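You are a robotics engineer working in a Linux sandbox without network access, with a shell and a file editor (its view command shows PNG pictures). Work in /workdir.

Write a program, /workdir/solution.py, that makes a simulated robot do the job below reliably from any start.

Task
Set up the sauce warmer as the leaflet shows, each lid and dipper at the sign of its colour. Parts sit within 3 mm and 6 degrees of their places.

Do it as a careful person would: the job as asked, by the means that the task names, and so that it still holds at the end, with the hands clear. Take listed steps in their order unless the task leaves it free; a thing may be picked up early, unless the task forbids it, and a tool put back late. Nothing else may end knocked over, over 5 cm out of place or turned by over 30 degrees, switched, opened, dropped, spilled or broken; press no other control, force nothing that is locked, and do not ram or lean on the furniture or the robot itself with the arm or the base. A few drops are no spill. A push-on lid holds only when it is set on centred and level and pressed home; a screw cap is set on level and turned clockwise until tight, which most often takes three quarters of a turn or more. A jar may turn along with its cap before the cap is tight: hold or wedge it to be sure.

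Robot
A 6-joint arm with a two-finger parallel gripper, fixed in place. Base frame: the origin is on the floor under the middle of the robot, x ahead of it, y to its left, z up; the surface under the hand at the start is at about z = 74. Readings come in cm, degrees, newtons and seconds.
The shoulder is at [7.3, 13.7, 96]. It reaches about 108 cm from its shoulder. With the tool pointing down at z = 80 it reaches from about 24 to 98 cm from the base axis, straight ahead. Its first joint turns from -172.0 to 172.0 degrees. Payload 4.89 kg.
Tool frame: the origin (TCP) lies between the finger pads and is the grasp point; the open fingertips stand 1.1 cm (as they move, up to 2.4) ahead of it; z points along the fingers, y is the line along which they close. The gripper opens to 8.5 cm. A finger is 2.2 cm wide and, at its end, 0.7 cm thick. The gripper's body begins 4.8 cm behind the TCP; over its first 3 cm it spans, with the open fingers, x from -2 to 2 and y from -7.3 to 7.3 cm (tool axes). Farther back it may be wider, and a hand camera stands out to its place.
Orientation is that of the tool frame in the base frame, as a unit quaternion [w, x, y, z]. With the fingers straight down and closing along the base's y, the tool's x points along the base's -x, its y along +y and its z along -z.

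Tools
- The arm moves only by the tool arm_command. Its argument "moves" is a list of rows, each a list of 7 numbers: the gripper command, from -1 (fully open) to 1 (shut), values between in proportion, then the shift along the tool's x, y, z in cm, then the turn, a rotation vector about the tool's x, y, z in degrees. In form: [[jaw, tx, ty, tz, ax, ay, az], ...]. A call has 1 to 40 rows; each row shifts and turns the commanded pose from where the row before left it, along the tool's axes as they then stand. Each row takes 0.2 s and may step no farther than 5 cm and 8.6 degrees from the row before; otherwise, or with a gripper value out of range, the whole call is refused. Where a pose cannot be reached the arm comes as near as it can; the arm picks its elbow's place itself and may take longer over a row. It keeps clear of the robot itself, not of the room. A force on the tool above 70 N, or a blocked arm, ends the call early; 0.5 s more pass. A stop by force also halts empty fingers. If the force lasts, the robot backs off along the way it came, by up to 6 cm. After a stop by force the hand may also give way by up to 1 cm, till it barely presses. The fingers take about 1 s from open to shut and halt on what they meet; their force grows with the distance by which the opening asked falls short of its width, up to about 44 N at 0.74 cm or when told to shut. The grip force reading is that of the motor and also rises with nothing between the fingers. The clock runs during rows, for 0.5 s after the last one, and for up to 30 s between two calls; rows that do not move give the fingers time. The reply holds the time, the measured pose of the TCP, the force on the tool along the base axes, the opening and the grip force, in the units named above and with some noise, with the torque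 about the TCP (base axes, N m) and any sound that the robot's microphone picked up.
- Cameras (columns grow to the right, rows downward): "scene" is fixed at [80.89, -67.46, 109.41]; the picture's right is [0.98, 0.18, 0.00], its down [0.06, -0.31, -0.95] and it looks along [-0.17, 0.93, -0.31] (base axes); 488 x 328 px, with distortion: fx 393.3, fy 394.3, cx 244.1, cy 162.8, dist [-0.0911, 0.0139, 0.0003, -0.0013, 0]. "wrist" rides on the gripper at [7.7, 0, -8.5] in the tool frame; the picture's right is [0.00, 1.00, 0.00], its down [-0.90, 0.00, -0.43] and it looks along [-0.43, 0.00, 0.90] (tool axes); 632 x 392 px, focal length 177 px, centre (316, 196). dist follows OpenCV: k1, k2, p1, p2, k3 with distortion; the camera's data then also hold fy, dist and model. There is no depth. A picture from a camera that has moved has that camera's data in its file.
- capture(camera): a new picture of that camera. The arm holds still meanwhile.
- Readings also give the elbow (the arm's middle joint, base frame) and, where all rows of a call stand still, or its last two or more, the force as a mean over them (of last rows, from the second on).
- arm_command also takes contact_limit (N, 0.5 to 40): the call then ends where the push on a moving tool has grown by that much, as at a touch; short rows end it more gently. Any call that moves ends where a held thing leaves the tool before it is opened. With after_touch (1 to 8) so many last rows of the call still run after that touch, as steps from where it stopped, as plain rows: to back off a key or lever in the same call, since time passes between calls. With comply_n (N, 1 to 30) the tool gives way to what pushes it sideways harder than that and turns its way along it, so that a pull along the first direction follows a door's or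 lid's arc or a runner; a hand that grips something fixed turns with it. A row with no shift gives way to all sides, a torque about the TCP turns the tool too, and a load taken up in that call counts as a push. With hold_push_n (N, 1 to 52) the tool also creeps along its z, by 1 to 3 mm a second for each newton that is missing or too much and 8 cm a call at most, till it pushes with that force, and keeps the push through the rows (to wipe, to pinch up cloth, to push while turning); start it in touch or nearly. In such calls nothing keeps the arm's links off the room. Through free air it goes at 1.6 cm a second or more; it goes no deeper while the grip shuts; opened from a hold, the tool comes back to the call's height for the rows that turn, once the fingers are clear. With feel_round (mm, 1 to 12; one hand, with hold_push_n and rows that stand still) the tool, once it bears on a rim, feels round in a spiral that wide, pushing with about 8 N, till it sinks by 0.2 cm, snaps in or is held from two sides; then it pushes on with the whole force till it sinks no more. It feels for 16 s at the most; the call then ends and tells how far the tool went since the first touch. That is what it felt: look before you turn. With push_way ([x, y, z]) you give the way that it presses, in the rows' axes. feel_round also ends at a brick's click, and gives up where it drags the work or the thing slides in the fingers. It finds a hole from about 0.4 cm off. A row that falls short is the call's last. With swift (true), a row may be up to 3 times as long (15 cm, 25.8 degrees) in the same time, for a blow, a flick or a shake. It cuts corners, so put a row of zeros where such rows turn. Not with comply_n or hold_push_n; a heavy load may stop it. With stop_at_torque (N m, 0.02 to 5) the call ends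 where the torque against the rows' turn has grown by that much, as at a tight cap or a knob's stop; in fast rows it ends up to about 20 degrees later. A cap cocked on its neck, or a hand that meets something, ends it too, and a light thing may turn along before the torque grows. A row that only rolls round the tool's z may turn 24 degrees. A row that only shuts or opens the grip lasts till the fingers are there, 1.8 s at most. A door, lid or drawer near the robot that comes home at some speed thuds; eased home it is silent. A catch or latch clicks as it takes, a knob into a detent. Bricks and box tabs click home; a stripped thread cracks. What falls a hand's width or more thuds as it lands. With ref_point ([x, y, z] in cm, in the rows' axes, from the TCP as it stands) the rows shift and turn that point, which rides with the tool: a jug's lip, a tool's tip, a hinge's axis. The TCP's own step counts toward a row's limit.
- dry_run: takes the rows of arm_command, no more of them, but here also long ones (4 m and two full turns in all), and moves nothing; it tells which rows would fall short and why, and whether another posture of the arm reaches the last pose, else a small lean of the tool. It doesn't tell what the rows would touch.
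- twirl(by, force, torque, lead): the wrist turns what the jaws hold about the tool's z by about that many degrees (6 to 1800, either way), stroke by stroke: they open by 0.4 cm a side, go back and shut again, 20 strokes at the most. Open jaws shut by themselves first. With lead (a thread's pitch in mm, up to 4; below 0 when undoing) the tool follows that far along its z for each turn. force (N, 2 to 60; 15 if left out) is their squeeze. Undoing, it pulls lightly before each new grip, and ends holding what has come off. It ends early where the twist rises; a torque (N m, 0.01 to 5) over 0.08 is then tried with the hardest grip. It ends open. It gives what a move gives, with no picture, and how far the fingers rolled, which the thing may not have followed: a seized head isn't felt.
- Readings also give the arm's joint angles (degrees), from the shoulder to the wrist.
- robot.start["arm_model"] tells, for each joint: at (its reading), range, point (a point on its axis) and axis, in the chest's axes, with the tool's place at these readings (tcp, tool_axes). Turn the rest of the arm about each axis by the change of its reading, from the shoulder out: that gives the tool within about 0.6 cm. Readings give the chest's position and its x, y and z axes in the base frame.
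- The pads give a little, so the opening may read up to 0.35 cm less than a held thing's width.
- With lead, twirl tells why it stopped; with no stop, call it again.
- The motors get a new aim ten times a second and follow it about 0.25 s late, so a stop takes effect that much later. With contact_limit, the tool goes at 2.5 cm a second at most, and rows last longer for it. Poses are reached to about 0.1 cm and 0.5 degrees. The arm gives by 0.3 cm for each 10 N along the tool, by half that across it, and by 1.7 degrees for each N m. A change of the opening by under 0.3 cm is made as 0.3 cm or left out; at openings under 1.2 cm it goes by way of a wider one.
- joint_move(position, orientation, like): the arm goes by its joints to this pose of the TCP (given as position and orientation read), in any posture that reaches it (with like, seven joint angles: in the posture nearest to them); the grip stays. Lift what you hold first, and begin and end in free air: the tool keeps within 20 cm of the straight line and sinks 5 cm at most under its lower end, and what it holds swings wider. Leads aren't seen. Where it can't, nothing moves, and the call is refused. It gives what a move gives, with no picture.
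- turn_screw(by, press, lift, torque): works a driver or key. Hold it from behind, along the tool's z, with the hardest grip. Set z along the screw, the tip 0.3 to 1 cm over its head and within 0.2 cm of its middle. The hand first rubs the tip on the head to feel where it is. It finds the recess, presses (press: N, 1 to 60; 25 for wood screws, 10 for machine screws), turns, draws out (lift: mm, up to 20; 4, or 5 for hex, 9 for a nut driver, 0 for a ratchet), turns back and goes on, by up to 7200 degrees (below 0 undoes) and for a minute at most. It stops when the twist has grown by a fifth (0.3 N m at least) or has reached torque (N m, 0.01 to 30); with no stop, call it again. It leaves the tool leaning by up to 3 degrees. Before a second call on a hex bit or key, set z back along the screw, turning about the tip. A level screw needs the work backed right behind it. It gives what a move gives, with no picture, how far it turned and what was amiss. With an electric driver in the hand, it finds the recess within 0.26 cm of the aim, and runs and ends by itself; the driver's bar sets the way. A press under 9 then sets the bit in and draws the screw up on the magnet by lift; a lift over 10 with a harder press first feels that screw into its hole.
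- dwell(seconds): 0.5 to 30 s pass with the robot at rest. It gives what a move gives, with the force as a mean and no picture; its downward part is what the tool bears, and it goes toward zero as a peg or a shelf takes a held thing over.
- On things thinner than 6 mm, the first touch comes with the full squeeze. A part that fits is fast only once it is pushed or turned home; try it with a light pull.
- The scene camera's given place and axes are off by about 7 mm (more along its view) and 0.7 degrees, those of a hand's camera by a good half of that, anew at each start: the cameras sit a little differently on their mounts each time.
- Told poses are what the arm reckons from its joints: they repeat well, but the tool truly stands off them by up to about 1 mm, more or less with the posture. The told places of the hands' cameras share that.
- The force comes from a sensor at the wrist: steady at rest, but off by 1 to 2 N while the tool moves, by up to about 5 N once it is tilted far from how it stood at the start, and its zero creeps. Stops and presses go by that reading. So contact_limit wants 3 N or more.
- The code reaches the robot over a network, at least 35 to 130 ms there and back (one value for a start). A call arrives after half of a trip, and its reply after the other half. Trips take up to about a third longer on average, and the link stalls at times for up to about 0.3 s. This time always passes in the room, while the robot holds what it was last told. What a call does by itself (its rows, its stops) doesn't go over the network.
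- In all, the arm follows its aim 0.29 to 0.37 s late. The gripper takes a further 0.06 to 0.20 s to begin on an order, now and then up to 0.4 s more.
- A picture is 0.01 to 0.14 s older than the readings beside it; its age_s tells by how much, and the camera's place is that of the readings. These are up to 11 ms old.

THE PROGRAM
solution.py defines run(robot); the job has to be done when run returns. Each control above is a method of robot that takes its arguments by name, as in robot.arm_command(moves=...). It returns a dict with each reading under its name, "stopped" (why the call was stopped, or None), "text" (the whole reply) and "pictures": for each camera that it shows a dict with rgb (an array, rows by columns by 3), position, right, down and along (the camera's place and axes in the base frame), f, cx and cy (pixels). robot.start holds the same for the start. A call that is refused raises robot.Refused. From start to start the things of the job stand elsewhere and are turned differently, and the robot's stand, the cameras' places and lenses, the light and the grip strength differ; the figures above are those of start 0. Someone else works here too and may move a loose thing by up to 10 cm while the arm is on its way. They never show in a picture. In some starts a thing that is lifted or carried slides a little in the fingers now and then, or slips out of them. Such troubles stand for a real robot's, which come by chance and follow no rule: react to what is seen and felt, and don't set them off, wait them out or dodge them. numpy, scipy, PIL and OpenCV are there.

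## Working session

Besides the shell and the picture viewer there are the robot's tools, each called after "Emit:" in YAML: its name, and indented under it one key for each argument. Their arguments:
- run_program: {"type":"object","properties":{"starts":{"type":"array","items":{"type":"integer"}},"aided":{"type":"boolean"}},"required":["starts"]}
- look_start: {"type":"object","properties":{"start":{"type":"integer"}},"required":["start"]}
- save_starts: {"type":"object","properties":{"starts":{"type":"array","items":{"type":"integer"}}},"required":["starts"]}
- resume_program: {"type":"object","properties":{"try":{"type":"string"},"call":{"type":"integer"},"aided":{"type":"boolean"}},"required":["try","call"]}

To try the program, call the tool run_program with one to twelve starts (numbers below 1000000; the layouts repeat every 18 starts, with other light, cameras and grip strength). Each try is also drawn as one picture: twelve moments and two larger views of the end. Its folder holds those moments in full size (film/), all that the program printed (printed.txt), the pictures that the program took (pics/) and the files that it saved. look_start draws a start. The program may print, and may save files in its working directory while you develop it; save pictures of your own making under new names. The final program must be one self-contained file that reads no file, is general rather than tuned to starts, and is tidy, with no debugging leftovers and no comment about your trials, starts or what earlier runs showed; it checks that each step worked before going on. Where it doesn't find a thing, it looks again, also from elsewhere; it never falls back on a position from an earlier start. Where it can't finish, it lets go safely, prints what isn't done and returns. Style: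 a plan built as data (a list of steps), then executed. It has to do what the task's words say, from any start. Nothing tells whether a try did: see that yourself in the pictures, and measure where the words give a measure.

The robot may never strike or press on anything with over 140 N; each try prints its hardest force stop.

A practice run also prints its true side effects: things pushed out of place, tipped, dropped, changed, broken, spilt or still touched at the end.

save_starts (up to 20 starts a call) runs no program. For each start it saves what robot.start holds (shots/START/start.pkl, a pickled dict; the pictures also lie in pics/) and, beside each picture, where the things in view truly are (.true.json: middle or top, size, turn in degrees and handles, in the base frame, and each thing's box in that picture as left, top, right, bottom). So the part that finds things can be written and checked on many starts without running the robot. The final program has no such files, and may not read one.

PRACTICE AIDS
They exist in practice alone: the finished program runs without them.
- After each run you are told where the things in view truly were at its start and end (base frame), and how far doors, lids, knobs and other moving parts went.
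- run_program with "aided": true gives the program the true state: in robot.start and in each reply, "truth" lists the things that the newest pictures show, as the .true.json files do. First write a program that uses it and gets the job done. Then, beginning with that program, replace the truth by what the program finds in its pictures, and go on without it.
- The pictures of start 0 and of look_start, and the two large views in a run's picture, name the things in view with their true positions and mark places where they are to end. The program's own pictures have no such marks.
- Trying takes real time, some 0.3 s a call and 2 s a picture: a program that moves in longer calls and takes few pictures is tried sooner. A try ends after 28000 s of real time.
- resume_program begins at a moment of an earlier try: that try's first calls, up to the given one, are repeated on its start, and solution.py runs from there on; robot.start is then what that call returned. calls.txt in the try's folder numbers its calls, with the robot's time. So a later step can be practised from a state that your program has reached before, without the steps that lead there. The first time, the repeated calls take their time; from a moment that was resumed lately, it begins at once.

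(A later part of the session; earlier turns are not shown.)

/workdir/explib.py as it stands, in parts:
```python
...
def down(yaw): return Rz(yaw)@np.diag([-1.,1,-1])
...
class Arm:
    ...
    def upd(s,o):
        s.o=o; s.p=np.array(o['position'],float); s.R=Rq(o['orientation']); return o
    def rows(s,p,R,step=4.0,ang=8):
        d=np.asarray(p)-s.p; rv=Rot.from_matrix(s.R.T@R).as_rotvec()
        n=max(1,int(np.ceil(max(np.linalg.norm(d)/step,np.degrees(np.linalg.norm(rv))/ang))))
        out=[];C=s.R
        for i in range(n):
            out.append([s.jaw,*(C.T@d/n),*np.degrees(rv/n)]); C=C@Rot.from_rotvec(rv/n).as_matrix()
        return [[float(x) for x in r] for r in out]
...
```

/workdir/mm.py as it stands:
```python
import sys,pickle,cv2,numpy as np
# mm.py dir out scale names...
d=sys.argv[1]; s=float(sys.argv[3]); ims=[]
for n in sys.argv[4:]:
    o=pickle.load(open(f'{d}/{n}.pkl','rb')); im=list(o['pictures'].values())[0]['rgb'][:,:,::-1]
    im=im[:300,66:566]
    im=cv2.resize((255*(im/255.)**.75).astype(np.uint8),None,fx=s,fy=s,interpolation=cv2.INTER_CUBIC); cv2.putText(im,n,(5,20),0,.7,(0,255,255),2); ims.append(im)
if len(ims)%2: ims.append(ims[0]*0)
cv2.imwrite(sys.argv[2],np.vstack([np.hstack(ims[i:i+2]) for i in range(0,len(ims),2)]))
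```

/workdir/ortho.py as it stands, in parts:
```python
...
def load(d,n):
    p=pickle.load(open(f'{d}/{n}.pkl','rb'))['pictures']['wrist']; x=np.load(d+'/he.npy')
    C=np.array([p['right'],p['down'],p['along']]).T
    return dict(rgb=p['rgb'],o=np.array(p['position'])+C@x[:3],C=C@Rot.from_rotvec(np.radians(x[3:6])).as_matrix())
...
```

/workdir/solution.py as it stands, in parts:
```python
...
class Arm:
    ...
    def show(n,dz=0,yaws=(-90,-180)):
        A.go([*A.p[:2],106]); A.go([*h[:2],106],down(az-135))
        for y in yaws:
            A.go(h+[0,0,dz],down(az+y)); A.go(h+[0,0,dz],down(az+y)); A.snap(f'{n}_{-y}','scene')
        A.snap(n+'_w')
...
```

Emit:
run_program:
  starts: [15]
  aided: true

```text
start 15: the program ran to its end; ended at 199 s after 130 calls; force stops 0; side effects: none; picture: runs/006_start15/film.png
truly, at the start (base frame, cm): warmer base middle [57.2, 21.7, 77.0], turned -44.0 degrees; warming candle middle [34.4, 14.5, 76.1], turned 137.0 degrees; sauce pot middle [13.0, 38.0, 77.6], turned -94.0 degrees; yellow knob lid middle [80.4, -10.0, 76.6], turned -44.0 degrees; yellow dipper middle [82.8, 6.5, 82.0], turned -44.0 degrees; yellow dhal sign middle [64.6, -12.1, 77.2], turned -44.0 degrees; warming candle middle [35.5, 23.2, 76.1], turned -147.0 degrees; sauce pot middle [20.1, 48.8, 77.3], turned 43.0 degrees; green knob lid middle [91.7, 1.6, 76.6], turned -134.0 degrees; green dipper middle [72.8, -3.8, 82.0], turned -44.0 degrees; green chutney sign middle [68.5, -8.2, 77.2], turned -44.0 degrees; warming candle middle [47.9, 6.6, 76.1], turned -51.0 degrees; sauce pot middle [30.1, 55.6, 77.6], turned 55.0 degrees; red knob lid middle [72.3, -18.3, 76.6], turned -44.0 degrees; red dipper middle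 [77.8, 1.4, 82.0], turned -44.0 degrees; red sambal sign middle [58.2, -5.8, 77.2], turned -44.0 degrees
truly, at the end (base frame, cm): warmer base middle [57.2, 21.7, 77.0], turned -44.0 degrees; warming candle middle [34.4, 14.5, 76.1], turned 137.0 degrees; sauce pot middle [13.0, 38.0, 77.6], turned -94.0 degrees; yellow knob lid middle [80.4, -10.0, 76.6], turned -44.0 degrees; yellow dipper middle [83.0, 6.5, 82.0], turned -44.0 degrees; yellow dhal sign middle [64.6, -12.1, 77.2], turned -44.0 degrees; warming candle middle [35.5, 23.2, 76.1], turned -147.0 degrees; sauce pot middle [20.1, 48.8, 77.3], turned 43.0 degrees; green knob lid middle [91.7, 1.6, 76.6], turned -134.0 degrees; green dipper middle [72.8, -3.8, 82.0], turned -44.0 degrees; green chutney sign middle [68.5, -8.2, 77.2], turned -44.0 degrees; warming candle middle [47.9, 6.7, 76.1], turned -55.0 degrees; sauce pot middle [29.7, 52.9, 77.6], turned 57.0 degrees; red knob lid middle [72.4, -18.3, 76.6], turned -45.0 degrees; red dipper middle [77.8, 1.4, 82.0], turned -44.0 degrees; red sambal sign middle [58.2, -5.8, 77.2], turned -44.0 degrees
ed by as much as was asked; the commanded pose now lies on the row's line, as far along as the tool got
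clock: 108.3
position: [83.82, 7.58, 88.47]
orientation: [0.001, 0.374, 0.927, 0.0]
ft_force: [0.8, 0.0, 0.9]
wrist_torque: [0.05, 0.1, 0.01]
gripper_width: 1.21
grip_force: 23.8
joint angles: [-4.3, 45.2, 0.0, 64.7, 110.0, 90.0, 39.5]
elbow: [36.09, -1.61, 126.01]
joints allow a turn about the tool's z of: [130.0, -210.0]
chest position: [-0.0, -0.0, 96.02]
chest axes: [[1.0, 0.0, 0.0], [0.0, 1.0, 0.0], [0.0, 0.0, 1.0]]
stopped in row 11: the force on the tool changed by as much as was asked; the commanded pose now lies on the row's line, as far along as the tool got
  still [83.82, 7.58, 88.47] [0.6, 0.1, 0.4]
can [47.85, 6.61, 77.71] 4.35 18.0 [0.1, 0.0, 0.2]
  weight [0.4, 0.2, -1.0] [0.0, 0.06, 0.0] 4.35 17.6
STOP stopped in row 10: the force on the tool changed by as much as was asked; the commanded pose now lies on the row's line, as far along as the tool got
clock: 149.7
position: [47.91, 6.61, 78.06]
orientation: [-0.001, -0.391, 0.921, 0.0]
ft_force: [-0.1, -0.3, 1.1]
wrist_torque: [0.05, -0.02, 0.0]
gripper_width: 4.32
grip_force: 16.3
joint angles: [-9.4, 16.1, 0.0, 135.8, 151.8, 90.0, -55.4]
elbow: [17.7, -1.2, 136.83]
joints allow a turn about the tool's z of: [230.0, -120.0]
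chest position: [-0.0, -0.0, 96.02]
chest axes: [[1.0, 0.0, 0.0], [0.0, 1.0, 0.0], [0.0, 0.0, 1.0]]
stopped in row 10: the force on the tool changed by as much as was asked; the commanded pose now lies on the row's line, as far along as the tool got
  still [47.91, 6.61, 78.07] [-0.2, -0.4, 0.5]
pot [30.09, 51.97, 81.09] 1.09 23.6 [-0.7, 0.4, 2.5]
  weight [-0.1, -0.2, -1.1] [0.01, -0.01, 0.0] 1.09 23.6
STOP stopped in row 3: the force on the tool changed by as much as was asked; the commanded pose now lies on the row's line, as far along as the tool got
clock: 194.5
position: [30.25, 51.78, 83.17]
orientation: [0.003, -0.002, 1.0, 0.001]
ft_force: [0.3, -1.0, 0.6]
wrist_torque: [0.04, 0.06, 0.02]
gripper_width: 0.95
grip_force: 23.4
joint angles: [51.4, 24.3, 0.0, 110.0, 134.6, 90.2, 51.3]
elbow: [16.39, 14.08, 134.7]
joints allow a turn about the tool's z of: [120.0, -220.0]
chest position: [-0.0, -0.0, 96.02]
chest axes: [[1.0, 0.0, 0.0], [0.0, 1.0, 0.0], [0.0, 0.0, 1.0]]
stopped in row 3: the force on the tool changed by as much as was asked; the commanded pose now lies on the row's line, as far along as the tool got
  still [30.25, 51.79, 83.17] [0.3, -0.5, -0.5]
```

```bash
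cd /workdir; grep -E "^(lid|dip|can|pot|  weight|\[)" runs/006_start15/printed.txt; python3 - <<'E'
import pickle,cv2,numpy as np
d='runs/006_start15'
def sv(n):
    o=pickle.load(open(f'{d}/{n}.pkl','rb')); p=o['pictures']['scene']; tp,tR=o['pose']
    C=np.array([p['right'],p['down'],p['along']]).T
    ax=0 if n.endswith('_180') and 0 else None
    ex=tR[:,0] if abs(tR[:,0]@p['right'])>.7 else tR[:,1]; sg=np.sign(ex@p['right']); ex=ex*sg
    s=16; W=400;H=480; z0=-6 if n[0]=='g' else (6 if n[:3]=='dip' else 0)
    if n[0]=='g': z0=-11
    a,b=np.meshgrid((np.arange(W)+.5-W/2)/s,(np.arange(H)+.5-H/2)/s+z0)
    X=tp+a[...,None]*ex+b[...,None]*tR[:,2]; q=(X-p['position'])@C
    uv,_=cv2.projectPoints(q.reshape(-1,3),np.zeros(3),np.zeros(3),np.array([[p['f'],0,p['cx']-.5],[0,p.get('fy',p['f']),p['cy']-.5],[0,0,1]]),np.array(p.get('dist',np.zeros(5)),float))
    uv=uv.reshape(H,W,2).astype(np.float32); im=cv2.remap(p['rgb'][:,:,::-1],uv[...,0],uv[...,1],cv2.INTER_CUBIC); im=(255*(im/255.)**.6).astype(np.uint8)
    for i in range(-12,13):
        for j in range(-26,22):
            cv2.circle(im,(int(i*s+W/2),int((j-z0)*s+H/2)),2 if i%5==0 and j%5==0 else 0,(255,0,255) if i or j else (0,0,255),-1)
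    cv2.putText(im,n,(5,20),0,.6,(0,255,255),2)
    return im
r=[np.hstack([sv(n) for n in row]) for row in (['g8_90','g8_180','g4_180','g0_180'],['lid_90','dip_90','dip_180','pot_180'])]
cv2.imwrite('v/a.png',np.vstack(r))
E
python3 mm.py runs/006_start15 v/b.png 1.4 lid_0 dip_0 can_0 pot_0
```

```text
[ 85.3792 -30.7488  98.7552] 112.88289515596763
lid [72.29, -18.24, 78.79] 2.19 23.6 [0.3, 0.4, 0.9]
  weight [0.6, 0.1, -0.9] [-0.01, 0.09, -0.01] 2.19 23.5
dip [83.78, 7.54, 88.03] 1.21 24.1 [0.3, -0.2, 0.9]
  weight [0.7, -0.5, -0.5] [0.08, 0.11, -0.01] 1.21 23.9
can [47.85, 6.61, 77.71] 4.35 18.0 [0.1, 0.0, 0.2]
  weight [0.4, 0.2, -1.0] [0.0, 0.06, 0.0] 4.35 17.6
pot [30.09, 51.97, 81.09] 1.09 23.6 [-0.7, 0.4, 2.5]
  weight [-0.1, -0.2, -1.1] [0.01, -0.01, 0.0] 1.09 23.6
```

View /workdir/v/a.png

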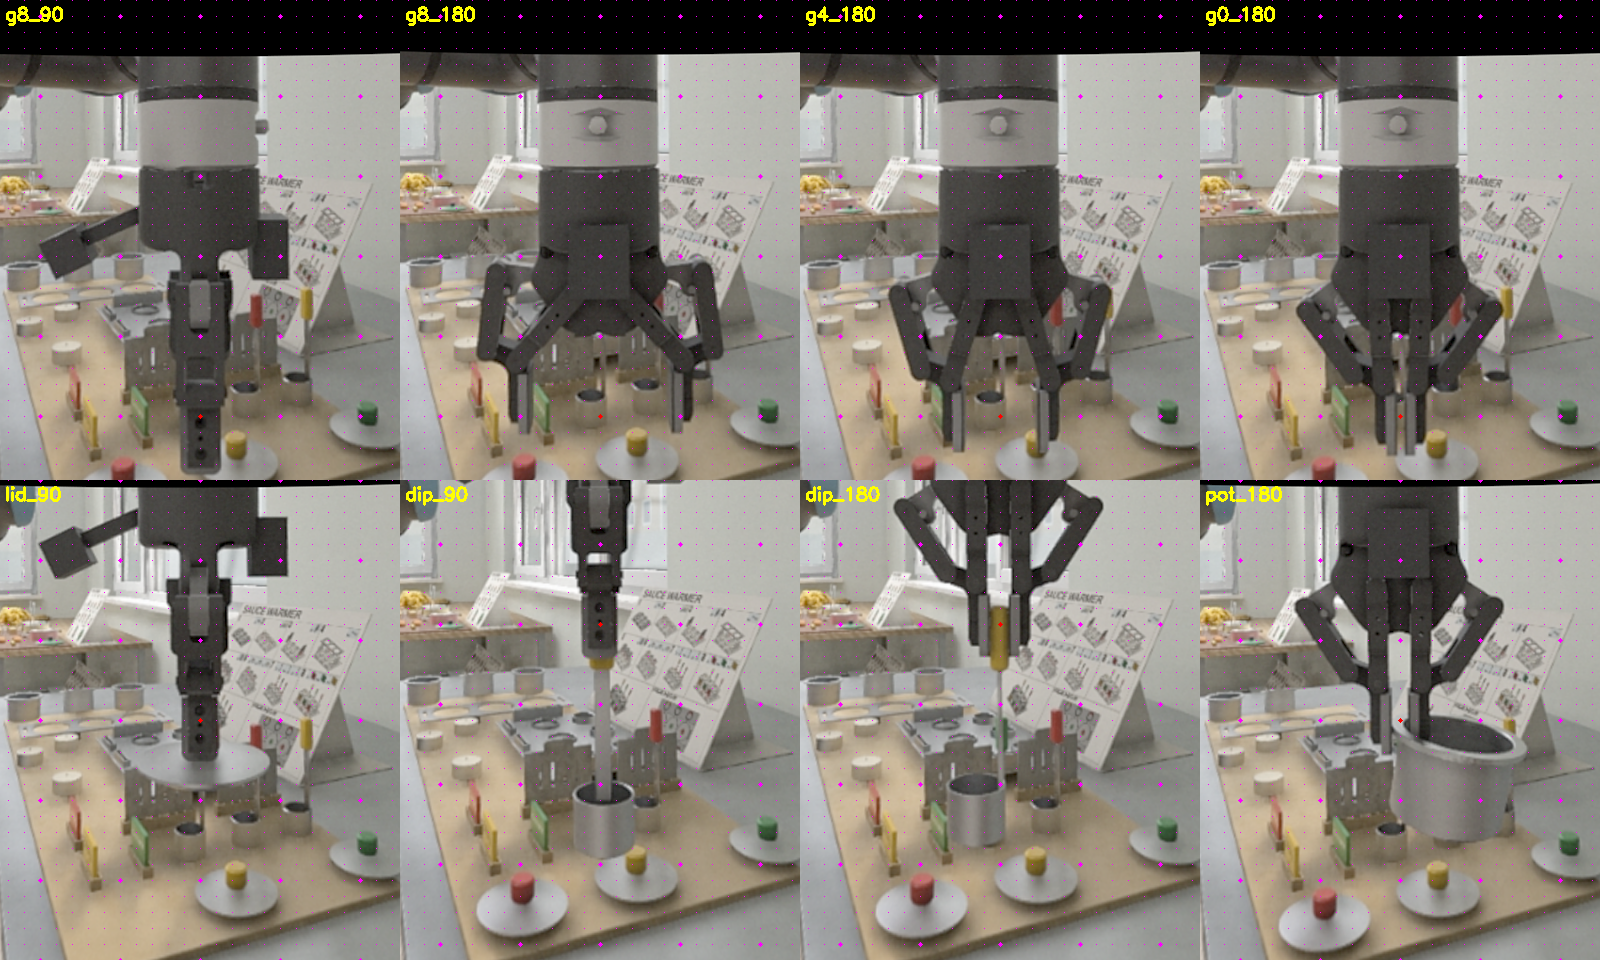

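View /workdir/v/b.png

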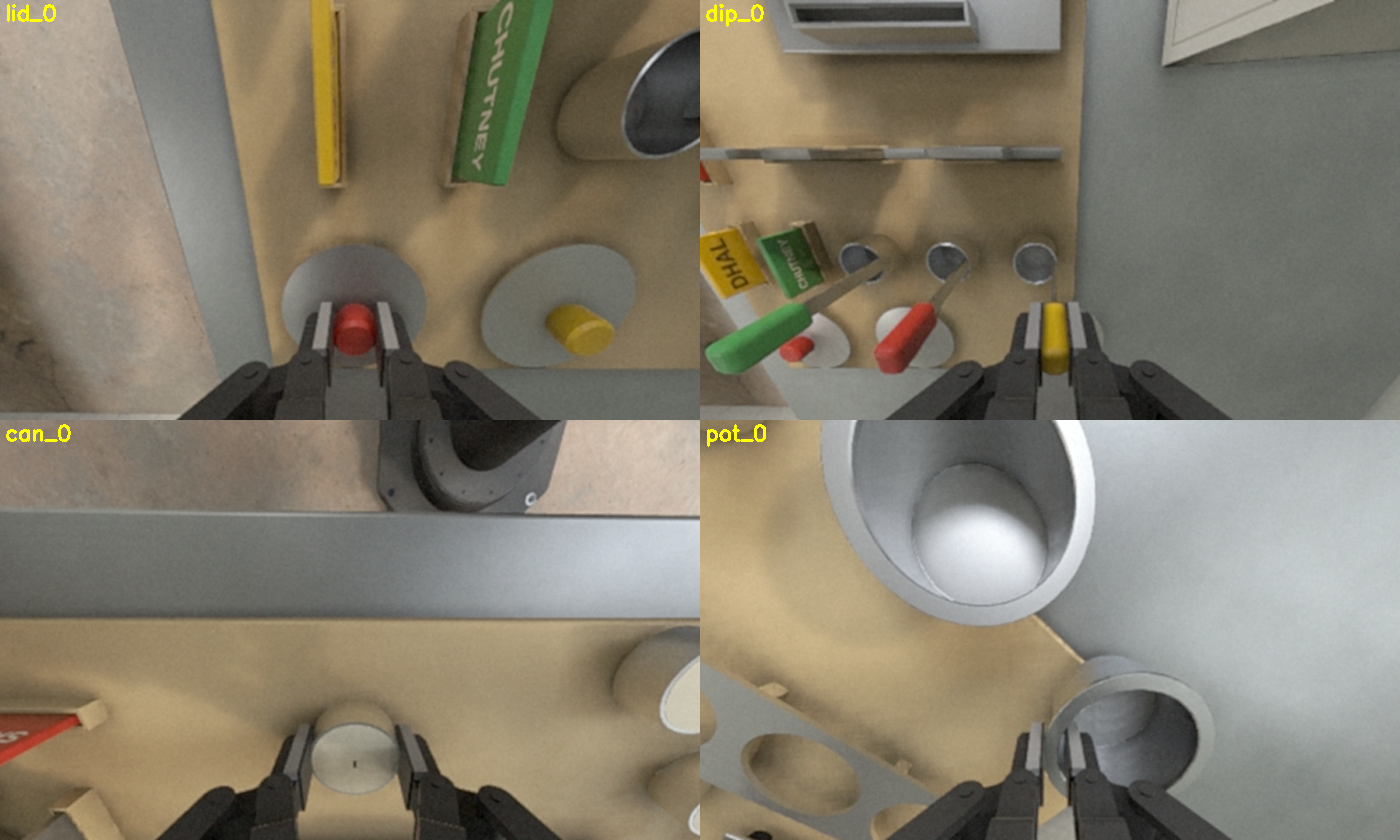

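```bash
cd /workdir
df -h /workdir | tail -1
cat explib.py > solution.py; cat >> solution.py <<'E'
def run(robot):
    A=Arm(robot); cp,cR=A.p.copy(),A.R.copy()
    def go(p,R,pad=0,step=4.,**k):
        nonlocal cp,cR
        A.p,A.R=cp,cR; rows=A.rows(np.array(p,float),R,step)+[[A.jaw,0,0,0,0,0,0]]*pad
        o=A.upd(robot.arm_command(moves=rows,**k)); cp,cR=np.array(p,float),R; return o
    def err(t): print(t,np.round(A.p-cp,2),np.round(np.degrees(Rot.from_matrix(A.R@cR.T).as_rotvec()),2),A.o['ft_force'])
    rng=np.random.default_rng(0)
    for i in range(4):
        p=np.array([40,-20,95])+rng.normal(size=3)*[4,12,1]; R=down(rng.uniform(-80,40))
        go(p,R); err('move')
        go(p,R,2); err('  rest')
        A.upd(robot.dwell(seconds=1)); err('  dwell')
        go(p+[.1,0,0],R,2); err('  +.1')
        go(p+[.1,0,-2],R,2,step=.3); err('  down')
    go([33,-8,90],down(0))
    for w in (8.5,8.2,6.5,4.4,2.2,0.5):
        A.jaw=1-2*w/8.5; go([33,-8,78.6],down(0),5)
        o=go([33,-8,75],down(0),step=.1,contact_limit=3); cp=np.array([33,-8,A.p[2]]); o2=robot.dwell(seconds=.5); print(w,o['gripper_width'],o['position'],o['ft_force'],o2['position'],o2['ft_force'])
    go([33,-8,90],down(0))
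    def dry(p,R):
        d=cR.T@(np.array(p)-cp); rv=np.degrees(Rot.from_matrix(cR.T@R).as_rotvec())
        return robot.dry_run(moves=[[-1,*map(float,d),*map(float,rv)]])
    print(dry([40,0,80],down(0))); print(dry([20.5,-7.5,78],down(0))); print(dry([102,0,78],down(0)))
    for yaw in (0,90,-90):
      for tilt in (0,10,20,30,40):
        R=Rot.from_rotvec(np.radians(tilt)*np.array([.46,.89,0])).as_matrix()@down(yaw-27)
        print(yaw,tilt,dry([20.5,-7.5,77.5],R)['text'][:230])
E
```

```text
/dev/vda        252G  1.5G   80G   2% /
```

Emit:
run_program:
  starts: [1]

```text
start 1: the program ran to its end; ended at 79 s after 58 calls; force stops 0; side effects: none; picture: runs/007_start1/film.png
truly, at the start (base frame, cm): warmer base middle [45.5, -23.5, 77.0], turned -90.0 degrees; warming candle middle [32.9, -21.4, 76.1], turned 179.0 degrees; sauce pot middle [27.0, 17.4, 77.6], turned 14.0 degrees; yellow knob lid middle [39.9, -65.7, 76.6], turned 138.0 degrees; yellow dipper middle [64.1, -53.0, 75.9], turned -90.0 degrees; yellow dhal sign middle [26.5, -52.5, 77.2], turned -90.0 degrees; warming candle middle [20.5, -7.5, 75.7], turned -27.0 degrees; sauce pot middle [38.4, 19.7, 77.6], turned -81.0 degrees; green knob lid middle [52.8, -65.7, 76.6], turned 45.0 degrees; green dipper middle [38.7, -49.5, 82.0], turned -6.0 degrees; green chutney sign middle [32.0, -52.5, 77.2], turned -90.0 degrees; warming candle middle [22.7, -35.2, 76.1], turned -114.0 degrees; sauce pot middle [54.9, 22.3, 77.2], turned 48.0 degrees; red knob lid middle [26.3, -68.8, 76.3], turned -72.0 degrees; red dipper middle [45.4, -52.5, 82.0], turned -90.0 degrees; red sambal sign middle [26.5, -43.5, 77.2], turned -90.0 degrees
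truly, at the end (base frame, cm): warmer base middle [45.5, -23.5, 77.0], turned -90.0 degrees; warming candle middle [32.9, -21.4, 76.1], turned 179.0 degrees; sauce pot middle [27.0, 17.4, 77.6], turned 14.0 degrees; yellow knob lid middle [39.9, -65.7, 76.6], turned 138.0 degrees; yellow dipper middle [64.1, -53.0, 75.9], turned -90.0 degrees; yellow dhal sign middle [26.5, -52.5, 77.2], turned -90.0 degrees; warming candle middle [20.5, -7.5, 75.7], turned -27.0 degrees; sauce pot middle [38.4, 19.7, 77.6], turned -81.0 degrees; green knob lid middle [52.8, -65.7, 76.6], turned 45.0 degrees; green dipper middle [38.7, -49.5, 82.0], turned -6.0 degrees; green chutney sign middle [32.0, -52.5, 77.2], turned -90.0 degrees; warming candle middle [22.7, -35.2, 76.1], turned -114.0 degrees; sauce pot middle [54.9, 22.3, 77.2], turned 48.0 degrees; red knob lid middle [26.3, -68.8, 76.3], turned -72.0 degrees; red dipper middle [45.4, -52.5, 82.0], turned -90.0 degrees; red sambal sign middle [26.5, -43.5, 77.2], turned -90.0 degrees
he shoulder); short by 3.6 cm and 0.0 degrees; no clear posture reaches the last pose from here; it does with the tool turned by [0.0, -30.0, 0.0] degrees about the base axes)', 'would fall short': 'row 1 (row 1: joint 3 at its end (1 is at the shoulder); short by 3.6 cm and 0.0 degrees; no clear posture reaches the last pose from here; it does with the tool turned by [0.0, -30.0, 0.0] degrees about the base axes)', 'pictures': {}}
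0 0 would fall short: row 1 (row 1: the arm would meet the robot's body; short by 10.1 cm and 16.0 degrees; no clear posture reaches the last pose from here; it does with the tool turned by [-5.0, 14.0, 0.0] degrees about the base axe
0 10 would fall short: row 1 (row 1: the arm would meet the robot's body; short by 7.7 cm and 12.0 degrees; another posture of the arm reaches the last pose)
0 20 would fall short: row 1 (row 1: the arm would meet the robot's body; short by 3.7 cm and 7.0 degrees; no clear posture reaches the last pose from here; it does with the tool turned by [-4.0, 14.0, 4.0] degrees about the base axes)
0 30 every row is in reach
0 40 every row is in reach
90 0 would fall short: row 1 (row 1: the arm would meet the robot's body; short by 10.1 cm and 36.0 degrees; no clear posture reaches the last pose from here; it does with the tool turned by [-5.0, 14.0, 0.0] degrees about the base axe
90 10 would fall short: row 1 (row 1: the arm would meet the robot's body; short by 7.7 cm and 28.0 degrees; another posture of the arm reaches the last pose)
90 20 would fall short: row 1 (row 1: the arm would meet the robot's body; short by 3.4 cm and 12.0 degrees; no clear posture reaches the last pose from here; it does with the tool turned by [-14.0, -5.0, 4.0] degrees about the base axe
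90 30 every row is in reach
90 40 every row is in reach
-90 0 would fall short: row 1 (row 1: the arm would meet the robot's body; short by 10.1 cm and 66.0 degrees; no clear posture reaches the last pose from here; it does with the tool turned by [14.0, 27.0, 0.0] degrees about the base axe
-90 10 would fall short: row 1 (row 1: the arm would meet the robot's body; short by 7.7 cm and 51.0 degrees; another posture of the arm reaches the last pose)
-90 20 would fall short: row 1 (row 1: the arm would meet the robot's body; short by 3.3 cm and 22.0 degrees; no clear posture reaches the last pose from here; it does with the tool turned by [7.0, 13.0, 0.0] degrees about the base axes)
-90 30 every row is in reach
-90 40 every row is in reach
```

```bash
cd /workdir; head -c 3800 runs/007_start1/printed.txt
```

```text
move [-0.01 -0.04  0.01] [ 0.    0.   -0.05] [-0.4, -0.1, 0.0]
  rest [ 0.03 -0.    0.02] [ 0.02 -0.16  0.11] [-0.5, 0.0, 0.0]
  dwell [ 0.04 -0.    0.02] [ 0.02 -0.16  0.11] [-0.3, -0.1, 0.2]
  +.1 [ 0.04 -0.05  0.02] [ 0.02 -0.16  0.11] [-0.5, -0.2, 0.0]
  down [ 0.02 -0.03 -0.  ] [ 0.02 -0.16  0.11] [-0.1, -0.1, 0.1]
move [ 0.    0.02 -0.06] [ 0.01 -0.11  0.14] [-0.2, -0.1, -0.4]
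  rest [-0.01 -0.01 -0.03] [ 0.01 -0.11  0.14] [-0.2, -0.2, 0.0]
  dwell [-0.01 -0.01 -0.03] [ 0.01 -0.11  0.14] [0.0, 0.0, 0.1]
  +.1 [ 0.02  0.02 -0.04] [ 0.01 -0.11  0.14] [-0.5, -0.2, 0.0]
  down [ 0.01  0.04 -0.07] [ 0.01 -0.11  0.14] [-0.5, -0.2, 0.2]
move [ 0.   -0.04 -0.09] [ 0.15  0.18 -0.19] [0.0, 0.0, -0.1]
  rest [ 0.01 -0.01 -0.07] [ 0.07  0.09 -0.1 ] [-0.2, 0.5, 0.0]
  dwell [ 0.01 -0.01 -0.08] [ 0.07  0.09 -0.1 ] [-0.1, 0.2, -0.3]
  +.1 [ 0.04  0.02 -0.08] [ 0.07  0.09 -0.1 ] [-0.1, 0.3, -0.2]
  down [ 0.05  0.02 -0.08] [ 0.07  0.09 -0.1 ] [0.1, 0.1, 0.1]
move [ 0.04  0.02 -0.09] [-0.37 -0.19  0.26] [-0.2, -0.1, -0.3]
  rest [ 0.06 -0.01 -0.08] [-0.26  0.01  0.26] [-0.4, -0.1, -0.1]
  dwell [ 0.06 -0.01 -0.08] [-0.26  0.01  0.26] [-0.4, -0.1, -0.3]
  +.1 [ 0.09  0.01 -0.07] [-0.26  0.01  0.1 ] [-0.6, 0.2, -0.1]
  down [ 0.07 -0.03 -0.13] [-0.26  0.01  0.26] [0.0, -0.1, 0.3]
8.5 8.51 [33.07, -8.02, 77.5] [-0.5, 0.1, 0.4] [33.07, -8.02, 77.5] [-0.6, 0.1, 0.2]
8.2 8.24 [33.05, -8.02, 77.63] [-0.4, -0.2, 1.4] [33.04, -8.02, 77.64] [0.0, -0.3, 1.1]
6.5 6.52 [33.08, -8.04, 76.77] [0.0, 0.1, 0.8] [33.07, -8.03, 76.77] [-0.5, 0.1, 0.8]
4.4 4.45 [33.08, -8.02, 77.24] [-0.3, -0.2, 0.1] [33.08, -8.02, 77.25] [-0.3, -0.4, 0.0]
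2.2 2.23 [33.05, -8.0, 77.44] [-0.1, -0.4, 0.2] [33.05, -8.0, 77.45] [-0.3, 0.0, 0.1]
0.5 0.49 [33.04, -7.96, 77.47] [-0.1, -0.1, -0.4] [33.05, -7.97, 77.45] [-0.1, -0.2, -0.1]
{'stopped': None, 'text': 'every row is in reach', 'every row is in reach': '', 'pictures': {}}
{'stopped': None, 'text': "would fall short: row 1 (row 1: the arm would meet the robot's body; short by 9.8 cm and 0.0 degrees; no clear posture reaches the last pose from here; it does with the tool turned by [-11.0, 11.0, 0.0] degrees about the base axes)", 'would fall short': "row 1 (row 1: the arm would meet the robot's body; short by 9.8 cm and 0.0 degrees; no clear posture reaches the last pose from here; it does with the tool turned by [-11.0, 11.0, 0.0] degrees about the base axes)", 'pictures': {}}
{'stopped': None, 'text': 'would fall short: row 1 (row 1: joint 3 at its end (1 is at the shoulder); short by 3.6 cm and 0.0 degrees; no clear posture reaches the last pose from here; it does with the tool turned by [0.0, -30.0, 0.0] degrees about the base axes)', 'would fall short': 'row 1 (row 1: joint 3 at its end (1 is at the shoulder); short by 3.6 cm and 0.0 degrees; no clear posture reaches the last pose from here; it does with the tool turned by [0.0, -30.0, 0.0] degrees about the base axes)', 'pictures': {}}
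0 0 would fall short: row 1 (row 1: the arm would meet the robot's body; short by 10.1 cm and 16.0 degrees; no clear posture reaches the last pose from here; it does with the tool turned by [-5.0, 14.0, 0.0] degrees about the base axe
0 10 would fall short: row 1 (row 1: the arm would meet the robot's body; short by 7.7 cm and 12.0 degrees; another posture of the arm reaches the last pose)
0 20 would fall short: row 1 (row 1: the arm would meet the robot's body; short by 3.7 cm and 7.0 degrees; no clear posture reaches the last pose from here; it does with the tool turned by [-4.0, 14.0, 4.0] degrees about the base axes)
0 30 every row is in reach
0 40 every row is in reach
90 0 would fall short: row 1 (row 1: the arm would meet the robot's body; short by 10.1 cm and 36.0 degrees; no clear posture reaches the last pose from here; it does wit
```

```bash
mkdir -p /workdir/src; cd /workdir
cat > src/a_geometry.py <<'E'
"""Sets up the sauce warmer as its leaflet shows.

Every part is found by fitting a model of its edges to pictures of the hand camera. A grasp is
chosen that is clear of all other things both where the part lies and where it goes. The part is
looked at again in the hand, lowered into its seat by touch, and checked there.

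Units are cm, degrees and newtons. A pose is a 4 x 4 matrix, in the robot's base frame unless
its name or comment says otherwise.
"""
import functools
import itertools
from dataclasses import dataclass, field

import cv2
import numpy as np
from scipy import ndimage
from scipy.spatial.transform import Rotation


# ---------------------------------------------------------------------------------- geometry

X, Y, Z = np.eye(3)


def shift(*offset):
    pose = np.eye(4)
    pose[:3, 3] = np.ravel(offset)
    return pose


def spin(vector):
    """The turn about a vector by its length in degrees."""
    pose = np.eye(4)
    pose[:3, :3] = cv2.Rodrigues(np.radians(np.asarray(vector, float)))[0]
    return pose


def spin_of(pose):
    return Rotation.from_matrix(pose[:3, :3]).as_rotvec(degrees=True)


def inverse(pose):
    return np.linalg.inv(pose)


def moved(pose, points):
    return np.asarray(points) @ pose[:3, :3].T + pose[:3, 3]


def norm(vectors):
    return np.linalg.norm(vectors, axis=-1)


def unit(vectors):
    return vectors / np.maximum(norm(vectors), 1e-9)[..., None]


def angle_between(a, b):
    return np.degrees(np.arccos(np.clip(unit(a) @ unit(b), -1, 1)))


def swing(a, b):
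    """The shortest turn that takes direction a to direction b, as a vector."""
    return unit(np.cross(a, b)) * angle_between(a, b)


def nudged(pose, offset=(0, 0, 0), turn=(0, 0, 0), about=None):
    """The pose turned about a point (its own origin if none) and shifted, along the base axes."""
    about = pose[:3, 3] if about is None else about
    return shift(about + offset) @ spin(turn) @ shift(-about) @ pose


def heading(pose):
    return np.degrees(np.arctan2(pose[1, 0], pose[0, 0]))


def wrapped(degrees):
    return (degrees + 180) % 360 - 180


def spaced(a, b, step):
    """Points about one step apart along a line, without its ends."""
    a, b = np.asarray(a, float), np.asarray(b, float)
    count = max(1, round(float(norm(b - a)) / step))
    return a + np.outer((np.arange(count) + 0.5) / count, b - a)


class Shape:
    """Boxes and upright cylinders with cuts through them, and the edges and colours they show."""

    def __init__(self, step=0.35):
        self.step = step
        self.solids, self.cuts = [], []     # rows of: middle, half size, whether round
        self.drums = []                     # round walls, whose outline moves with the view
        self.points, self.tangents = np.zeros((0, 3)), np.zeros((0, 3))
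        self.patches = {}                   # colour: points on the surface

    def line(self, *corners):
        for a, b in itertools.pairwise(np.array(corners, float)):
            points = spaced(a, b, self.step)
            self.points = np.vstack([self.points, points])
            self.tangents = np.vstack([self.tangents, np.tile(unit(b - a), (len(points), 1))])

    def rectangle(self, x, y, length, width, z):
        self.line(*[(x + i * length / 2, y + j * width / 2, z)
                    for i, j in ((1, 1), (-1, 1), (-1, -1), (1, -1), (1, 1))])

    def circle(self, x, y, radius, z):
        out = self.around(radius)
        self.points = np.vstack([self.points, out * radius + (x, y, z)])
        self.tangents = np.vstack([self.tangents, np.cross(Z, out)])

    def around(self, radius):
        angles = np.linspace(0, 2 * np.pi, 4 * round(1.6 * radius / self.step), endpoint=False)
        return np.c_[np.cos(angles), np.sin(angles), 0 * angles]

    def box(self, x, y, length, width, low, high, edges="top side foot", cut=False):
        (self.cuts if cut else self.solids).append(
            (x, y, (low + high) / 2, length / 2, width / 2, (high - low) / 2 + 0.01 * cut, 0))
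        for name, z in (("top", high), ("foot", low)):
            if name in edges:
                self.rectangle(x, y, length, width, z)
        if "side" in edges:
            for i, j in itertools.product((-length / 2, length / 2), (-width / 2, width / 2)):
                self.line((x + i, y + j, low), (x + i, y + j, high))

    def cylinder(self, x, y, radius, low, high, edges="top side foot", cut=False):
        (self.cuts if cut else self.solids).append(
            (x, y, (low + high) / 2, radius, radius, (high - low) / 2 + 0.01 * cut, 1))
        for name, z in (("top", high), ("foot", low)):
            if name in edges:
                self.circle(x, y, radius, z)
        if "side" in edges:
            self.drums.append((spaced((x, y, low), (x, y, high), self.step), radius))

    def paint(self, colour, points):
        self.patches[colour] = np.vstack([self.patches.get(colour, np.zeros((0, 3))), points])

    def edges_from(self, eye):
        """Points and tangents of all edges, hidden or not, for an eye in the shape's frame."""
        points, tangents = [self.points], [self.tangents]
        for axis, radius in self.drums:
            to_eye = (eye - axis[0]) * (1, 1, 0)
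            cos = radius / max(norm(to_eye), 1e-6)
            if cos < 0.9:
                for side in (-1, 1):
                    out = cos * unit(to_eye) + side * np.sqrt(1 - cos ** 2) * np.cross(Z, unit(to_eye))
                    points.append(axis + radius * out)
                    tangents.append(np.tile(Z, (len(axis), 1)))
        return np.vstack(points), np.vstack(tangents)

    @staticmethod
    def crossings(bodies, starts, ways):
        """How far along each ray it enters and leaves each body."""
        bodies = np.array(bodies)
        at, ways = starts[:, None] - bodies[:, :3], np.where(abs(ways) < 1e-7, 1e-7, ways)[:, None]
        half, is_round = bodies[:, 3:6] * np.sign(ways), bodies[:, 6] > 0
        near, far = (-half - at) / ways, (half - at) / ways
        enter, leave = near.max(-1), far.min(-1)
        a, b = (ways[..., :2] ** 2).sum(-1), (at * ways)[..., :2].sum(-1)
        root = np.sqrt(np.maximum(b * b - a * ((at[..., :2] ** 2).sum(-1) - bodies[:, 3] ** 2), 0))
        return (np.where(is_round, np.maximum(enter, (-b - root) / a), enter),
                np.where(is_round, np.minimum(leave, (-b + root) / a), leave))

    def hides(self, points, eye):
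        """Which points the shape hides from an eye, all in the shape's frame."""
        ways = unit(eye - points)
        enter, leave = self.crossings(self.solids, points, ways)
        enter = np.maximum(enter, 0)
        blocked = (leave - enter > 0.06) & (enter < norm(eye - points)[:, None])
        if self.cuts:
            cut_in, cut_out = self.crossings(self.cuts, points, ways)
            blocked &= ~((cut_in[:, None] < enter[..., None] + 0.05)
                         & (cut_out[:, None] > leave[..., None] - 0.05)).any(-1)
        return blocked.any(-1)

    def distance(self, points):
        """How far points in the shape's frame lie outside it (negative inside)."""
        def nearest(bodies):
            best = np.full(len(points), np.inf)
            for body in bodies:
                at = points - body[:3]
                over = abs(at) - body[3:6]
                if body[6]:
                    over = np.c_[np.hypot(at[:, 0], at[:, 1]) - body[3], over[:, 2]]
                best = np.minimum(best, norm(np.maximum(over, 0)) + np.minimum(over.max(1), 0))
            return best
        return np.maximum(nearest(self.solids), -nearest(self.cuts))

    @functools.cached_property
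    def bounds(self):
        solids = np.array(self.solids)
        return (solids[:, :3] - solids[:, 3:6]).min(0), (solids[:, :3] + solids[:, 3:6]).max(0)

    @functools.cached_property
    def middle(self):
        return np.mean(self.bounds, axis=0)

    @functools.cached_property
    def radius(self):
        return norm(self.bounds[1] - self.middle)


E
cat > src/c_gripper.py <<'E'
# ----------------------------------------------------------------------------------- gripper

FULL_OPENING = 8.5
CAMERA_IN_TOOL = shift(7.65, 0, -8.6) @ spin(-25.46 * Y) @ spin(90 * Z)


def fingertip(opening):
    """How far ahead of the TCP the fingertips stand."""
    return np.sqrt(5.715 ** 2 - (opening / 2 - 0.6) ** 2) - 3.265


def finger_blocks(opening):
    """The fingers, their links and the palm as convex blocks: (outline in y and z, half of x)."""
    y, z = opening / 2, fingertip(opening)
    elbow = (6.4 + 0.17 * y, -6.0 - 0.7 * y)
    right = [([(y, z), (y + 0.75, z), (y + 0.75, z - 3.8), (y, z - 3.8)], 1.1),
             ([(y + 0.7, z - 0.6), (y + 1.4, z - 0.8), (y + 1.45, z - 4.4), (y + 0.7, z - 4.4)], 1.0),
             ([(y + 0.1, z - 3.9), (y + 1.5, z - 3.8), (y + 1.5, z - 5.0), (1.9, -8.6), (0.6, -7.8),
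               (y - 0.1, z - 4.6)], 1.95),
             ([(y + 1.4, z - 4.2), (y + 3.0, z - 4.2), (y + 3.45, z - 4.8), elbow,
               (elbow[0] - 0.6, elbow[1] - 1.2), (3.0, -9.8), (y + 1.4, z - 5.4)], 1.4)]
    left = [([(-a, b) for a, b in outline], half) for outline, half in right]
    palm = [(1.6, -4.9), (3.0, -6.0), (4.3, -9.0), (3.8, -10.5)]
    return right + left + [(palm + [(-a, b) for a, b in palm[::-1]], 1.9)]


E
cat > src/d_vision.py <<'E'
# ------------------------------------------------------------------------------------ vision

def ramp(values, zero, one):
    return np.clip((values - zero) / (one - zero), 0, 1)


def sample(image, pixels):
    """Interpolated values of an image at an array of pixels of shape (n, m, 2)."""
    return cv2.remap(image, pixels.astype(np.float32), None, cv2.INTER_LINEAR,
                     borderMode=cv2.BORDER_REPLICATE)


class Mount:
    """How the hand camera truly sits, as a pose in the frame of the camera as it is told."""

    def __init__(self):
        self.pose = np.eye(4)


class View:
    """One picture of the hand camera."""

    def __init__(self, picture, opening, mount):
        self.rgb, self.mount = picture["rgb"], mount
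        self.focal, self.centre = picture["f"], np.array([picture["cx"], picture["cy"]]) - 0.5
        self.told = shift(picture["position"])
        axes = np.c_[picture["right"], picture["down"], picture["along"]]
        self.told[:3, :3] = Rotation.from_matrix(axes).as_matrix()
        self.free = self.mask_gripper(opening)

    def mask_gripper(self, opening):
        mask = np.zeros(self.rgb.shape[:2], np.uint8)
        to_camera = inverse(CAMERA_IN_TOOL @ self.mount.pose)
        for outline, half in finger_blocks(opening):
            corners = moved(to_camera, [(x, y, z) for y, z in outline for x in (-half, half)])
            pixels = corners[:, :2] / np.maximum(corners[:, 2:], 0.5) * self.focal + self.centre
            cv2.fillConvexPoly(mask, cv2.convexHull(np.int32(pixels.round())), 1)
        mask[[0, -1]] = mask[:, [0, -1]] = 1
        return ndimage.distance_transform_edt(mask == 0).astype(np.float32)

    @property
    def camera(self):
        return self.told @ self.mount.pose

    @property
    def eye(self):
        return self.camera[:3, 3]

    @functools.cached_property
    def tones(self):
        """The picture, smoothed, with edges in shade about as strong as edges in light."""
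        smooth = cv2.GaussianBlur(self.rgb.astype(np.float32), (0, 0), 0.55)
        return np.log(smooth + 0.25 * np.median(smooth))

    def project(self, points):
        """Pixels and depths of points."""
        local = moved(inverse(self.camera), points)
        depth = np.maximum(local[..., 2], 0.01)
        return local[..., :2] / depth[..., None] * self.focal + self.centre, depth

    def shows(self, pixels, margin=4):
        """Which pixels lie in the picture and off the gripper."""
        column = np.clip(pixels[..., 0].round(), 0, self.free.shape[1] - 1).astype(int)
        row = np.clip(pixels[..., 1].round(), 0, self.free.shape[0] - 1).astype(int)
        return self.free[row, column] > margin

    def sees(self, points, bodies):
        """Which points are in the picture and not behind any of the (shape, pose) bodies."""
        seen, eye = self.shows(self.project(points)[0]), self.eye
        ways = unit(points - eye)
        for shape, pose in bodies:
            to_body = moved(pose, shape.middle) - eye
            near = seen & (norm(np.cross(ways, to_body)) < shape.radius)
            if near.any():
                to_shape = inverse(pose)
                seen[near] = ~shape.hides(moved(to_shape, points[near]), moved(to_shape, eye))
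        return seen

    def edges_of(self, shape, pose, others):
        """The visible edge points of a shape and their tangents, in the shape's frame."""
        points, tangents = shape.edges_from(moved(inverse(pose), self.eye))
        placed = moved(pose, points)
        keep = norm(np.cross(unit(placed - self.eye), tangents @ pose[:3, :3].T)) > 0.25
        keep &= self.sees(placed, [(shape, pose), *others])
        return points[keep], tangents[keep]

    def measure(self, points, tangents, reach):
        """Looks across modelled edges for the picture's edges, as far as reach pixels.

        Gives for each point the offset found in pixels, how clear the edge is (0 to 1), and how
        fast the point's pixel crosses the edge when the point shifts along the base axes.
        """
        pixels, depth = self.project(points)
        along = unit(self.project(points + 0.05 * tangents)[0] - pixels)
        across = np.c_[-along[:, 1], along[:, 0]]
        steps = np.arange(-round(2 * reach) - 2, round(2 * reach) + 3) / 2
        lines = pixels[:, None] + steps[:, None] * across[:, None]
        before, middle, after = (sample(self.tones, lines + side * along[:, None])
                                 for side in (-1.2, 0, 1.2))
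        profile = (before + middle + after) / 3
        slope = norm(profile[:, 2:] - profile[:, :-2])
        drift = norm(after - before)[:, 1:-1] / 2.4
        steps = steps[1:-1]
        peak = (slope[:, 1:-1] >= slope[:, 2:]) & (slope[:, 1:-1] > slope[:, :-2])
        clear = ramp(slope, 0.02, 0.1) * ramp(drift / (slope + 1e-6), 0.55, 0.25)
        merit = peak * (clear * np.sqrt(slope) * np.exp(-(steps / reach) ** 2))[:, 1:-1]
        rows, best = np.arange(len(points)), merit.argmax(1) + 1
        a, b, c = (slope[rows, best + k] for k in (-1, 0, 1))
        offset = steps[best] + 0.25 * np.clip((a - c) / np.minimum(a - 2 * b + c, -1e-9), -1, 1)
        rate = np.c_[across * self.focal, -(across * (pixels - self.centre)).sum(1)] / depth[:, None]
        return offset, clear[rows, best] * (merit.max(1) > 0), rate @ self.camera[:3, :3].T


def edge_equations(view, shape, pose, edges, reach):
    """Weighted equations for a small shift and turn of a shape about its middle, from one view."""
    points = moved(pose, edges[0])
    offset, clear, rate = view.measure(points, edges[1] @ pose[:3, :3].T, reach)
    weight = np.sqrt(clear / (1 + (offset / (0.4 * reach)) ** 2))
    rate = rate * weight[:, None]
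    arms = points - moved(pose, shape.middle)
    return np.c_[rate, np.radians(np.cross(arms, rate))], offset * weight, points


E
cat > fitshape.py <<'E'
import glob,pickle,sys
for f in ('a_geometry','c_gripper','d_vision'): exec(open(f'/workdir/src/{f}.py').read())
def views(d,pat='v*.pkl',w=8.5):
    m=Mount(); x=np.load(d+'/he.npy'); m.pose=shift(x[:3])@spin(x[3:6])
    return [View(pickle.load(open(f,'rb'))['pictures']['wrist'],w,m) for f in sorted(glob.glob(d+'/'+pat))],m
def overlay(v,shape,pose,s=4,pad=12,size=None):
    p,t=v.edges_of(shape,pose,[]); uv=v.project(moved(pose,p))[0]
    l,t_=np.maximum(uv.min(0)-pad,0).astype(int); r,b=(uv.max(0)+pad).astype(int)
    im=v.rgb[t_:b,l:r,::-1]
    if size: s=min(size[0]/im.shape[1],size[1]/im.shape[0])
    im=cv2.resize((255*(im/255.)**.7).astype(np.uint8),None,fx=s,fy=s,interpolation=cv2.INTER_CUBIC)
    for u in uv: cv2.circle(im,tuple(int(x) for x in ((u-[l,t_]+.5)*s-.5).round()),1,(255,0,255),-1)
    if size:
        o=np.zeros((size[1],size[0],3),np.uint8); h,w=im[:size[1],:size[0]].shape[:2]; o[:h,:w]=im[:h,:w]; im=o
    return im
def fit(make,P,poses,V,fixed=(),dof=(1,1,0,0,0,1),reaches=(4,4,3,3,2,2,1.5,1.5,1.2,1.2,1.2),cal=None,maxd=30):
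    P=dict(P); keys=[k for k in P if k not in fixed]; poses=list(poses); dofs=dof if isinstance(dof,list) else [dof]*len(poses)
    for it,reach in enumerate(reaches):
        S=make(P); Ss=[]
        for k in keys:
            for e in (1e-4,-1e-4):
                s=make({**P,k:P[k]+e})
                if len(s.points)==len(S.points) and [len(a) for a,_ in s.drums]==[len(a) for a,_ in S.drums]: break
            Ss.append((s,e))
        n=len(keys)+6*len(poses)+6; H=np.zeros((n,n)); g=np.zeros(n); E=[]
        for i,T in enumerate(poses):
          for v in V:
            if norm(v.eye-T[:3,3])>maxd: continue
            eye=moved(inverse(T),v.eye); p,t=S.edges_from(eye); pw=moved(T,p)
            keep=(norm(np.cross(unit(pw-v.eye),t@T[:3,:3].T))>.25)&v.sees(pw,[(S,T)])
            if keep.sum()<10: continue
            A,b,pts=edge_equations(v,S,T,(p[keep],t[keep]),reach)
            J=np.zeros((len(b),n)); J[:,len(keys)+6*i:len(keys)+6*i+6]=A*dofs[i]
            for j,(s,e) in enumerate(Ss):
                if it>=1: J[:,j]=(((s.edges_from(eye)[0]-p)[keep]/e)@T[:3,:3].T*A[:,:3]).sum(1)
            if cal:
                C=v.camera[:3,:3]; J[:,-6:]=-np.c_[A[:,:3]@C,np.radians(np.cross(pts-v.eye,A[:,:3]))@C]
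            H+=J.T@J; g+=J.T@b; E.append(b[norm(A)>0])
        x=np.linalg.solve(H+np.eye(n)*np.r_[[100]*len(keys),[10,10,10,.1,.1,.1]*(len(poses)+1)],g)*1.3
        for j,k in enumerate(keys): P[k]+=x[j]
        for i in range(len(poses)):
            y=x[len(keys)+6*i:][:6]; poses[i]=nudged(poses[i],y[:3],y[3:],moved(poses[i],S.middle))
        if cal: cal.pose=cal.pose@shift(x[-6:-3])@spin(x[-3:])
    print({k:round(float(v),2) for k,v in P.items()},'rms',np.concatenate(E).std().round(2))
    for T in poses: print('  ',moved(T,S.middle).round(2),round(heading(T),2),round(angle_between(T[:3,2],Z),1))
    if cal: print('cal',cal.pose[:3,3].round(3),spin_of(cal.pose).round(3))
    return P,poses
def base(P):
    s=Shape(.5); d=P['deck']
    s.box(0,0,P['L'],P['W'],d-P['t'],d,'top foot')
    for x in (-1,0,1):
        x*=P['sp']
        s.cylinder(x,P['cy'],P['cr'],d,P['ch'],'top foot'); s.cylinder(x,P['cy'],P['ci'],d,P['ch'],'foot',True)
        s.cylinder(x,P['dy'],P['dr'],d,P['dh'],'top foot side'); s.cylinder(x,P['dy'],P['di'],d,P['dh'],'foot',True)
        s.circle(x,P['cy'],P['ci'],P['ch2']); s.circle(x,P['dy'],P['di'],P['dh2'])
        s.box(x,P['sy'],P['sl'],P['sw'],d,P['sh']); s.box(x,P['sy'],P['sli'],P['swi'],d,P['sh'],'',True); s.rectangle(x,P['sy'],P['sli'],P['swi'],P['sh2'])
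    for x in (-P['ex'],P['ex']):
        s.box(x,P['ey'],P['ew'],P['el'],d,P['eh']); s.box(x,P['ey'],P['ewi'],P['eli'],d,P['eh'],'',True); s.rectangle(x,P['ey'],P['ewi'],P['eli'],P['eh2'])
    return s
PB=dict(deck=1.3,t=.3,L=30,W=17.6,sp=9,cy=-.8,cr=2.55,ci=2.28,ch=2.0,ch2=1.85,dy=6.4,dr=2.15,di=1.88,dh=2.7,dh2=2.55,sy=-7.8,sl=6,sw=1.2,sh=2.4,sh2=2.25,sli=5.4,swi=.65,ex=13.9,ey=-.8,ew=1.2,el=9.7,eh=4,eh2=3.85,ewi=.65,eli=9.2)
if __name__=='__main__':
    V,m=views('runs/005_start1')
    P,(T,)=fit(base,PB,[shift(45.5,-23.5,75)@spin(-90*Z)],V,fixed=('eh',),cal=m,reaches=(4,4,4,3,3,3,2,2,2,1.5,1.5,1.2,1.2,1.2,1.2))
    np.save('runs/005_start1/he2.npy',np.r_[m.pose[:3,3],spin_of(m.pose)])
    S=base(P)
    cv2.imwrite('v/a.png',np.vstack([overlay(V[1],S,T,size=(1500,800)),np.hstack([overlay(V[27],S,T,size=(800,500)),overlay(V[6],S,T,size=(700,500))])]))
E
time python3 fitshape.py
```

```text
{'deck': 1.5, 't': 0.36, 'L': 29.85, 'W': 17.48, 'sp': 9.0, 'cy': -1.01, 'cr': 2.33, 'ci': 2.32, 'ch': 1.95, 'ch2': 1.96, 'dy': 6.4, 'dr': 2.19, 'di': 1.89, 'dh': 2.64, 'dh2': 2.53, 'sy': -7.83, 'sl': 5.91, 'sw': 1.21, 'sh': 2.67, 'sh2': 2.31, 'sli': 5.53, 'swi': 0.92, 'ex': 13.93, 'ey': -1.02, 'ew': 0.94, 'el': 9.66, 'eh': 4.0, 'eh2': 3.57, 'ewi': 0.61, 'eli': 9.32} rms 0.27
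   [ 45.58 -23.49  77.57] -90.06 0.0
cal [-0.163 -0.272  0.163] [-0.103 -0.115 -0.278]
real	0m8.188s
user	0m12.846s
sys	0m0.355s
```

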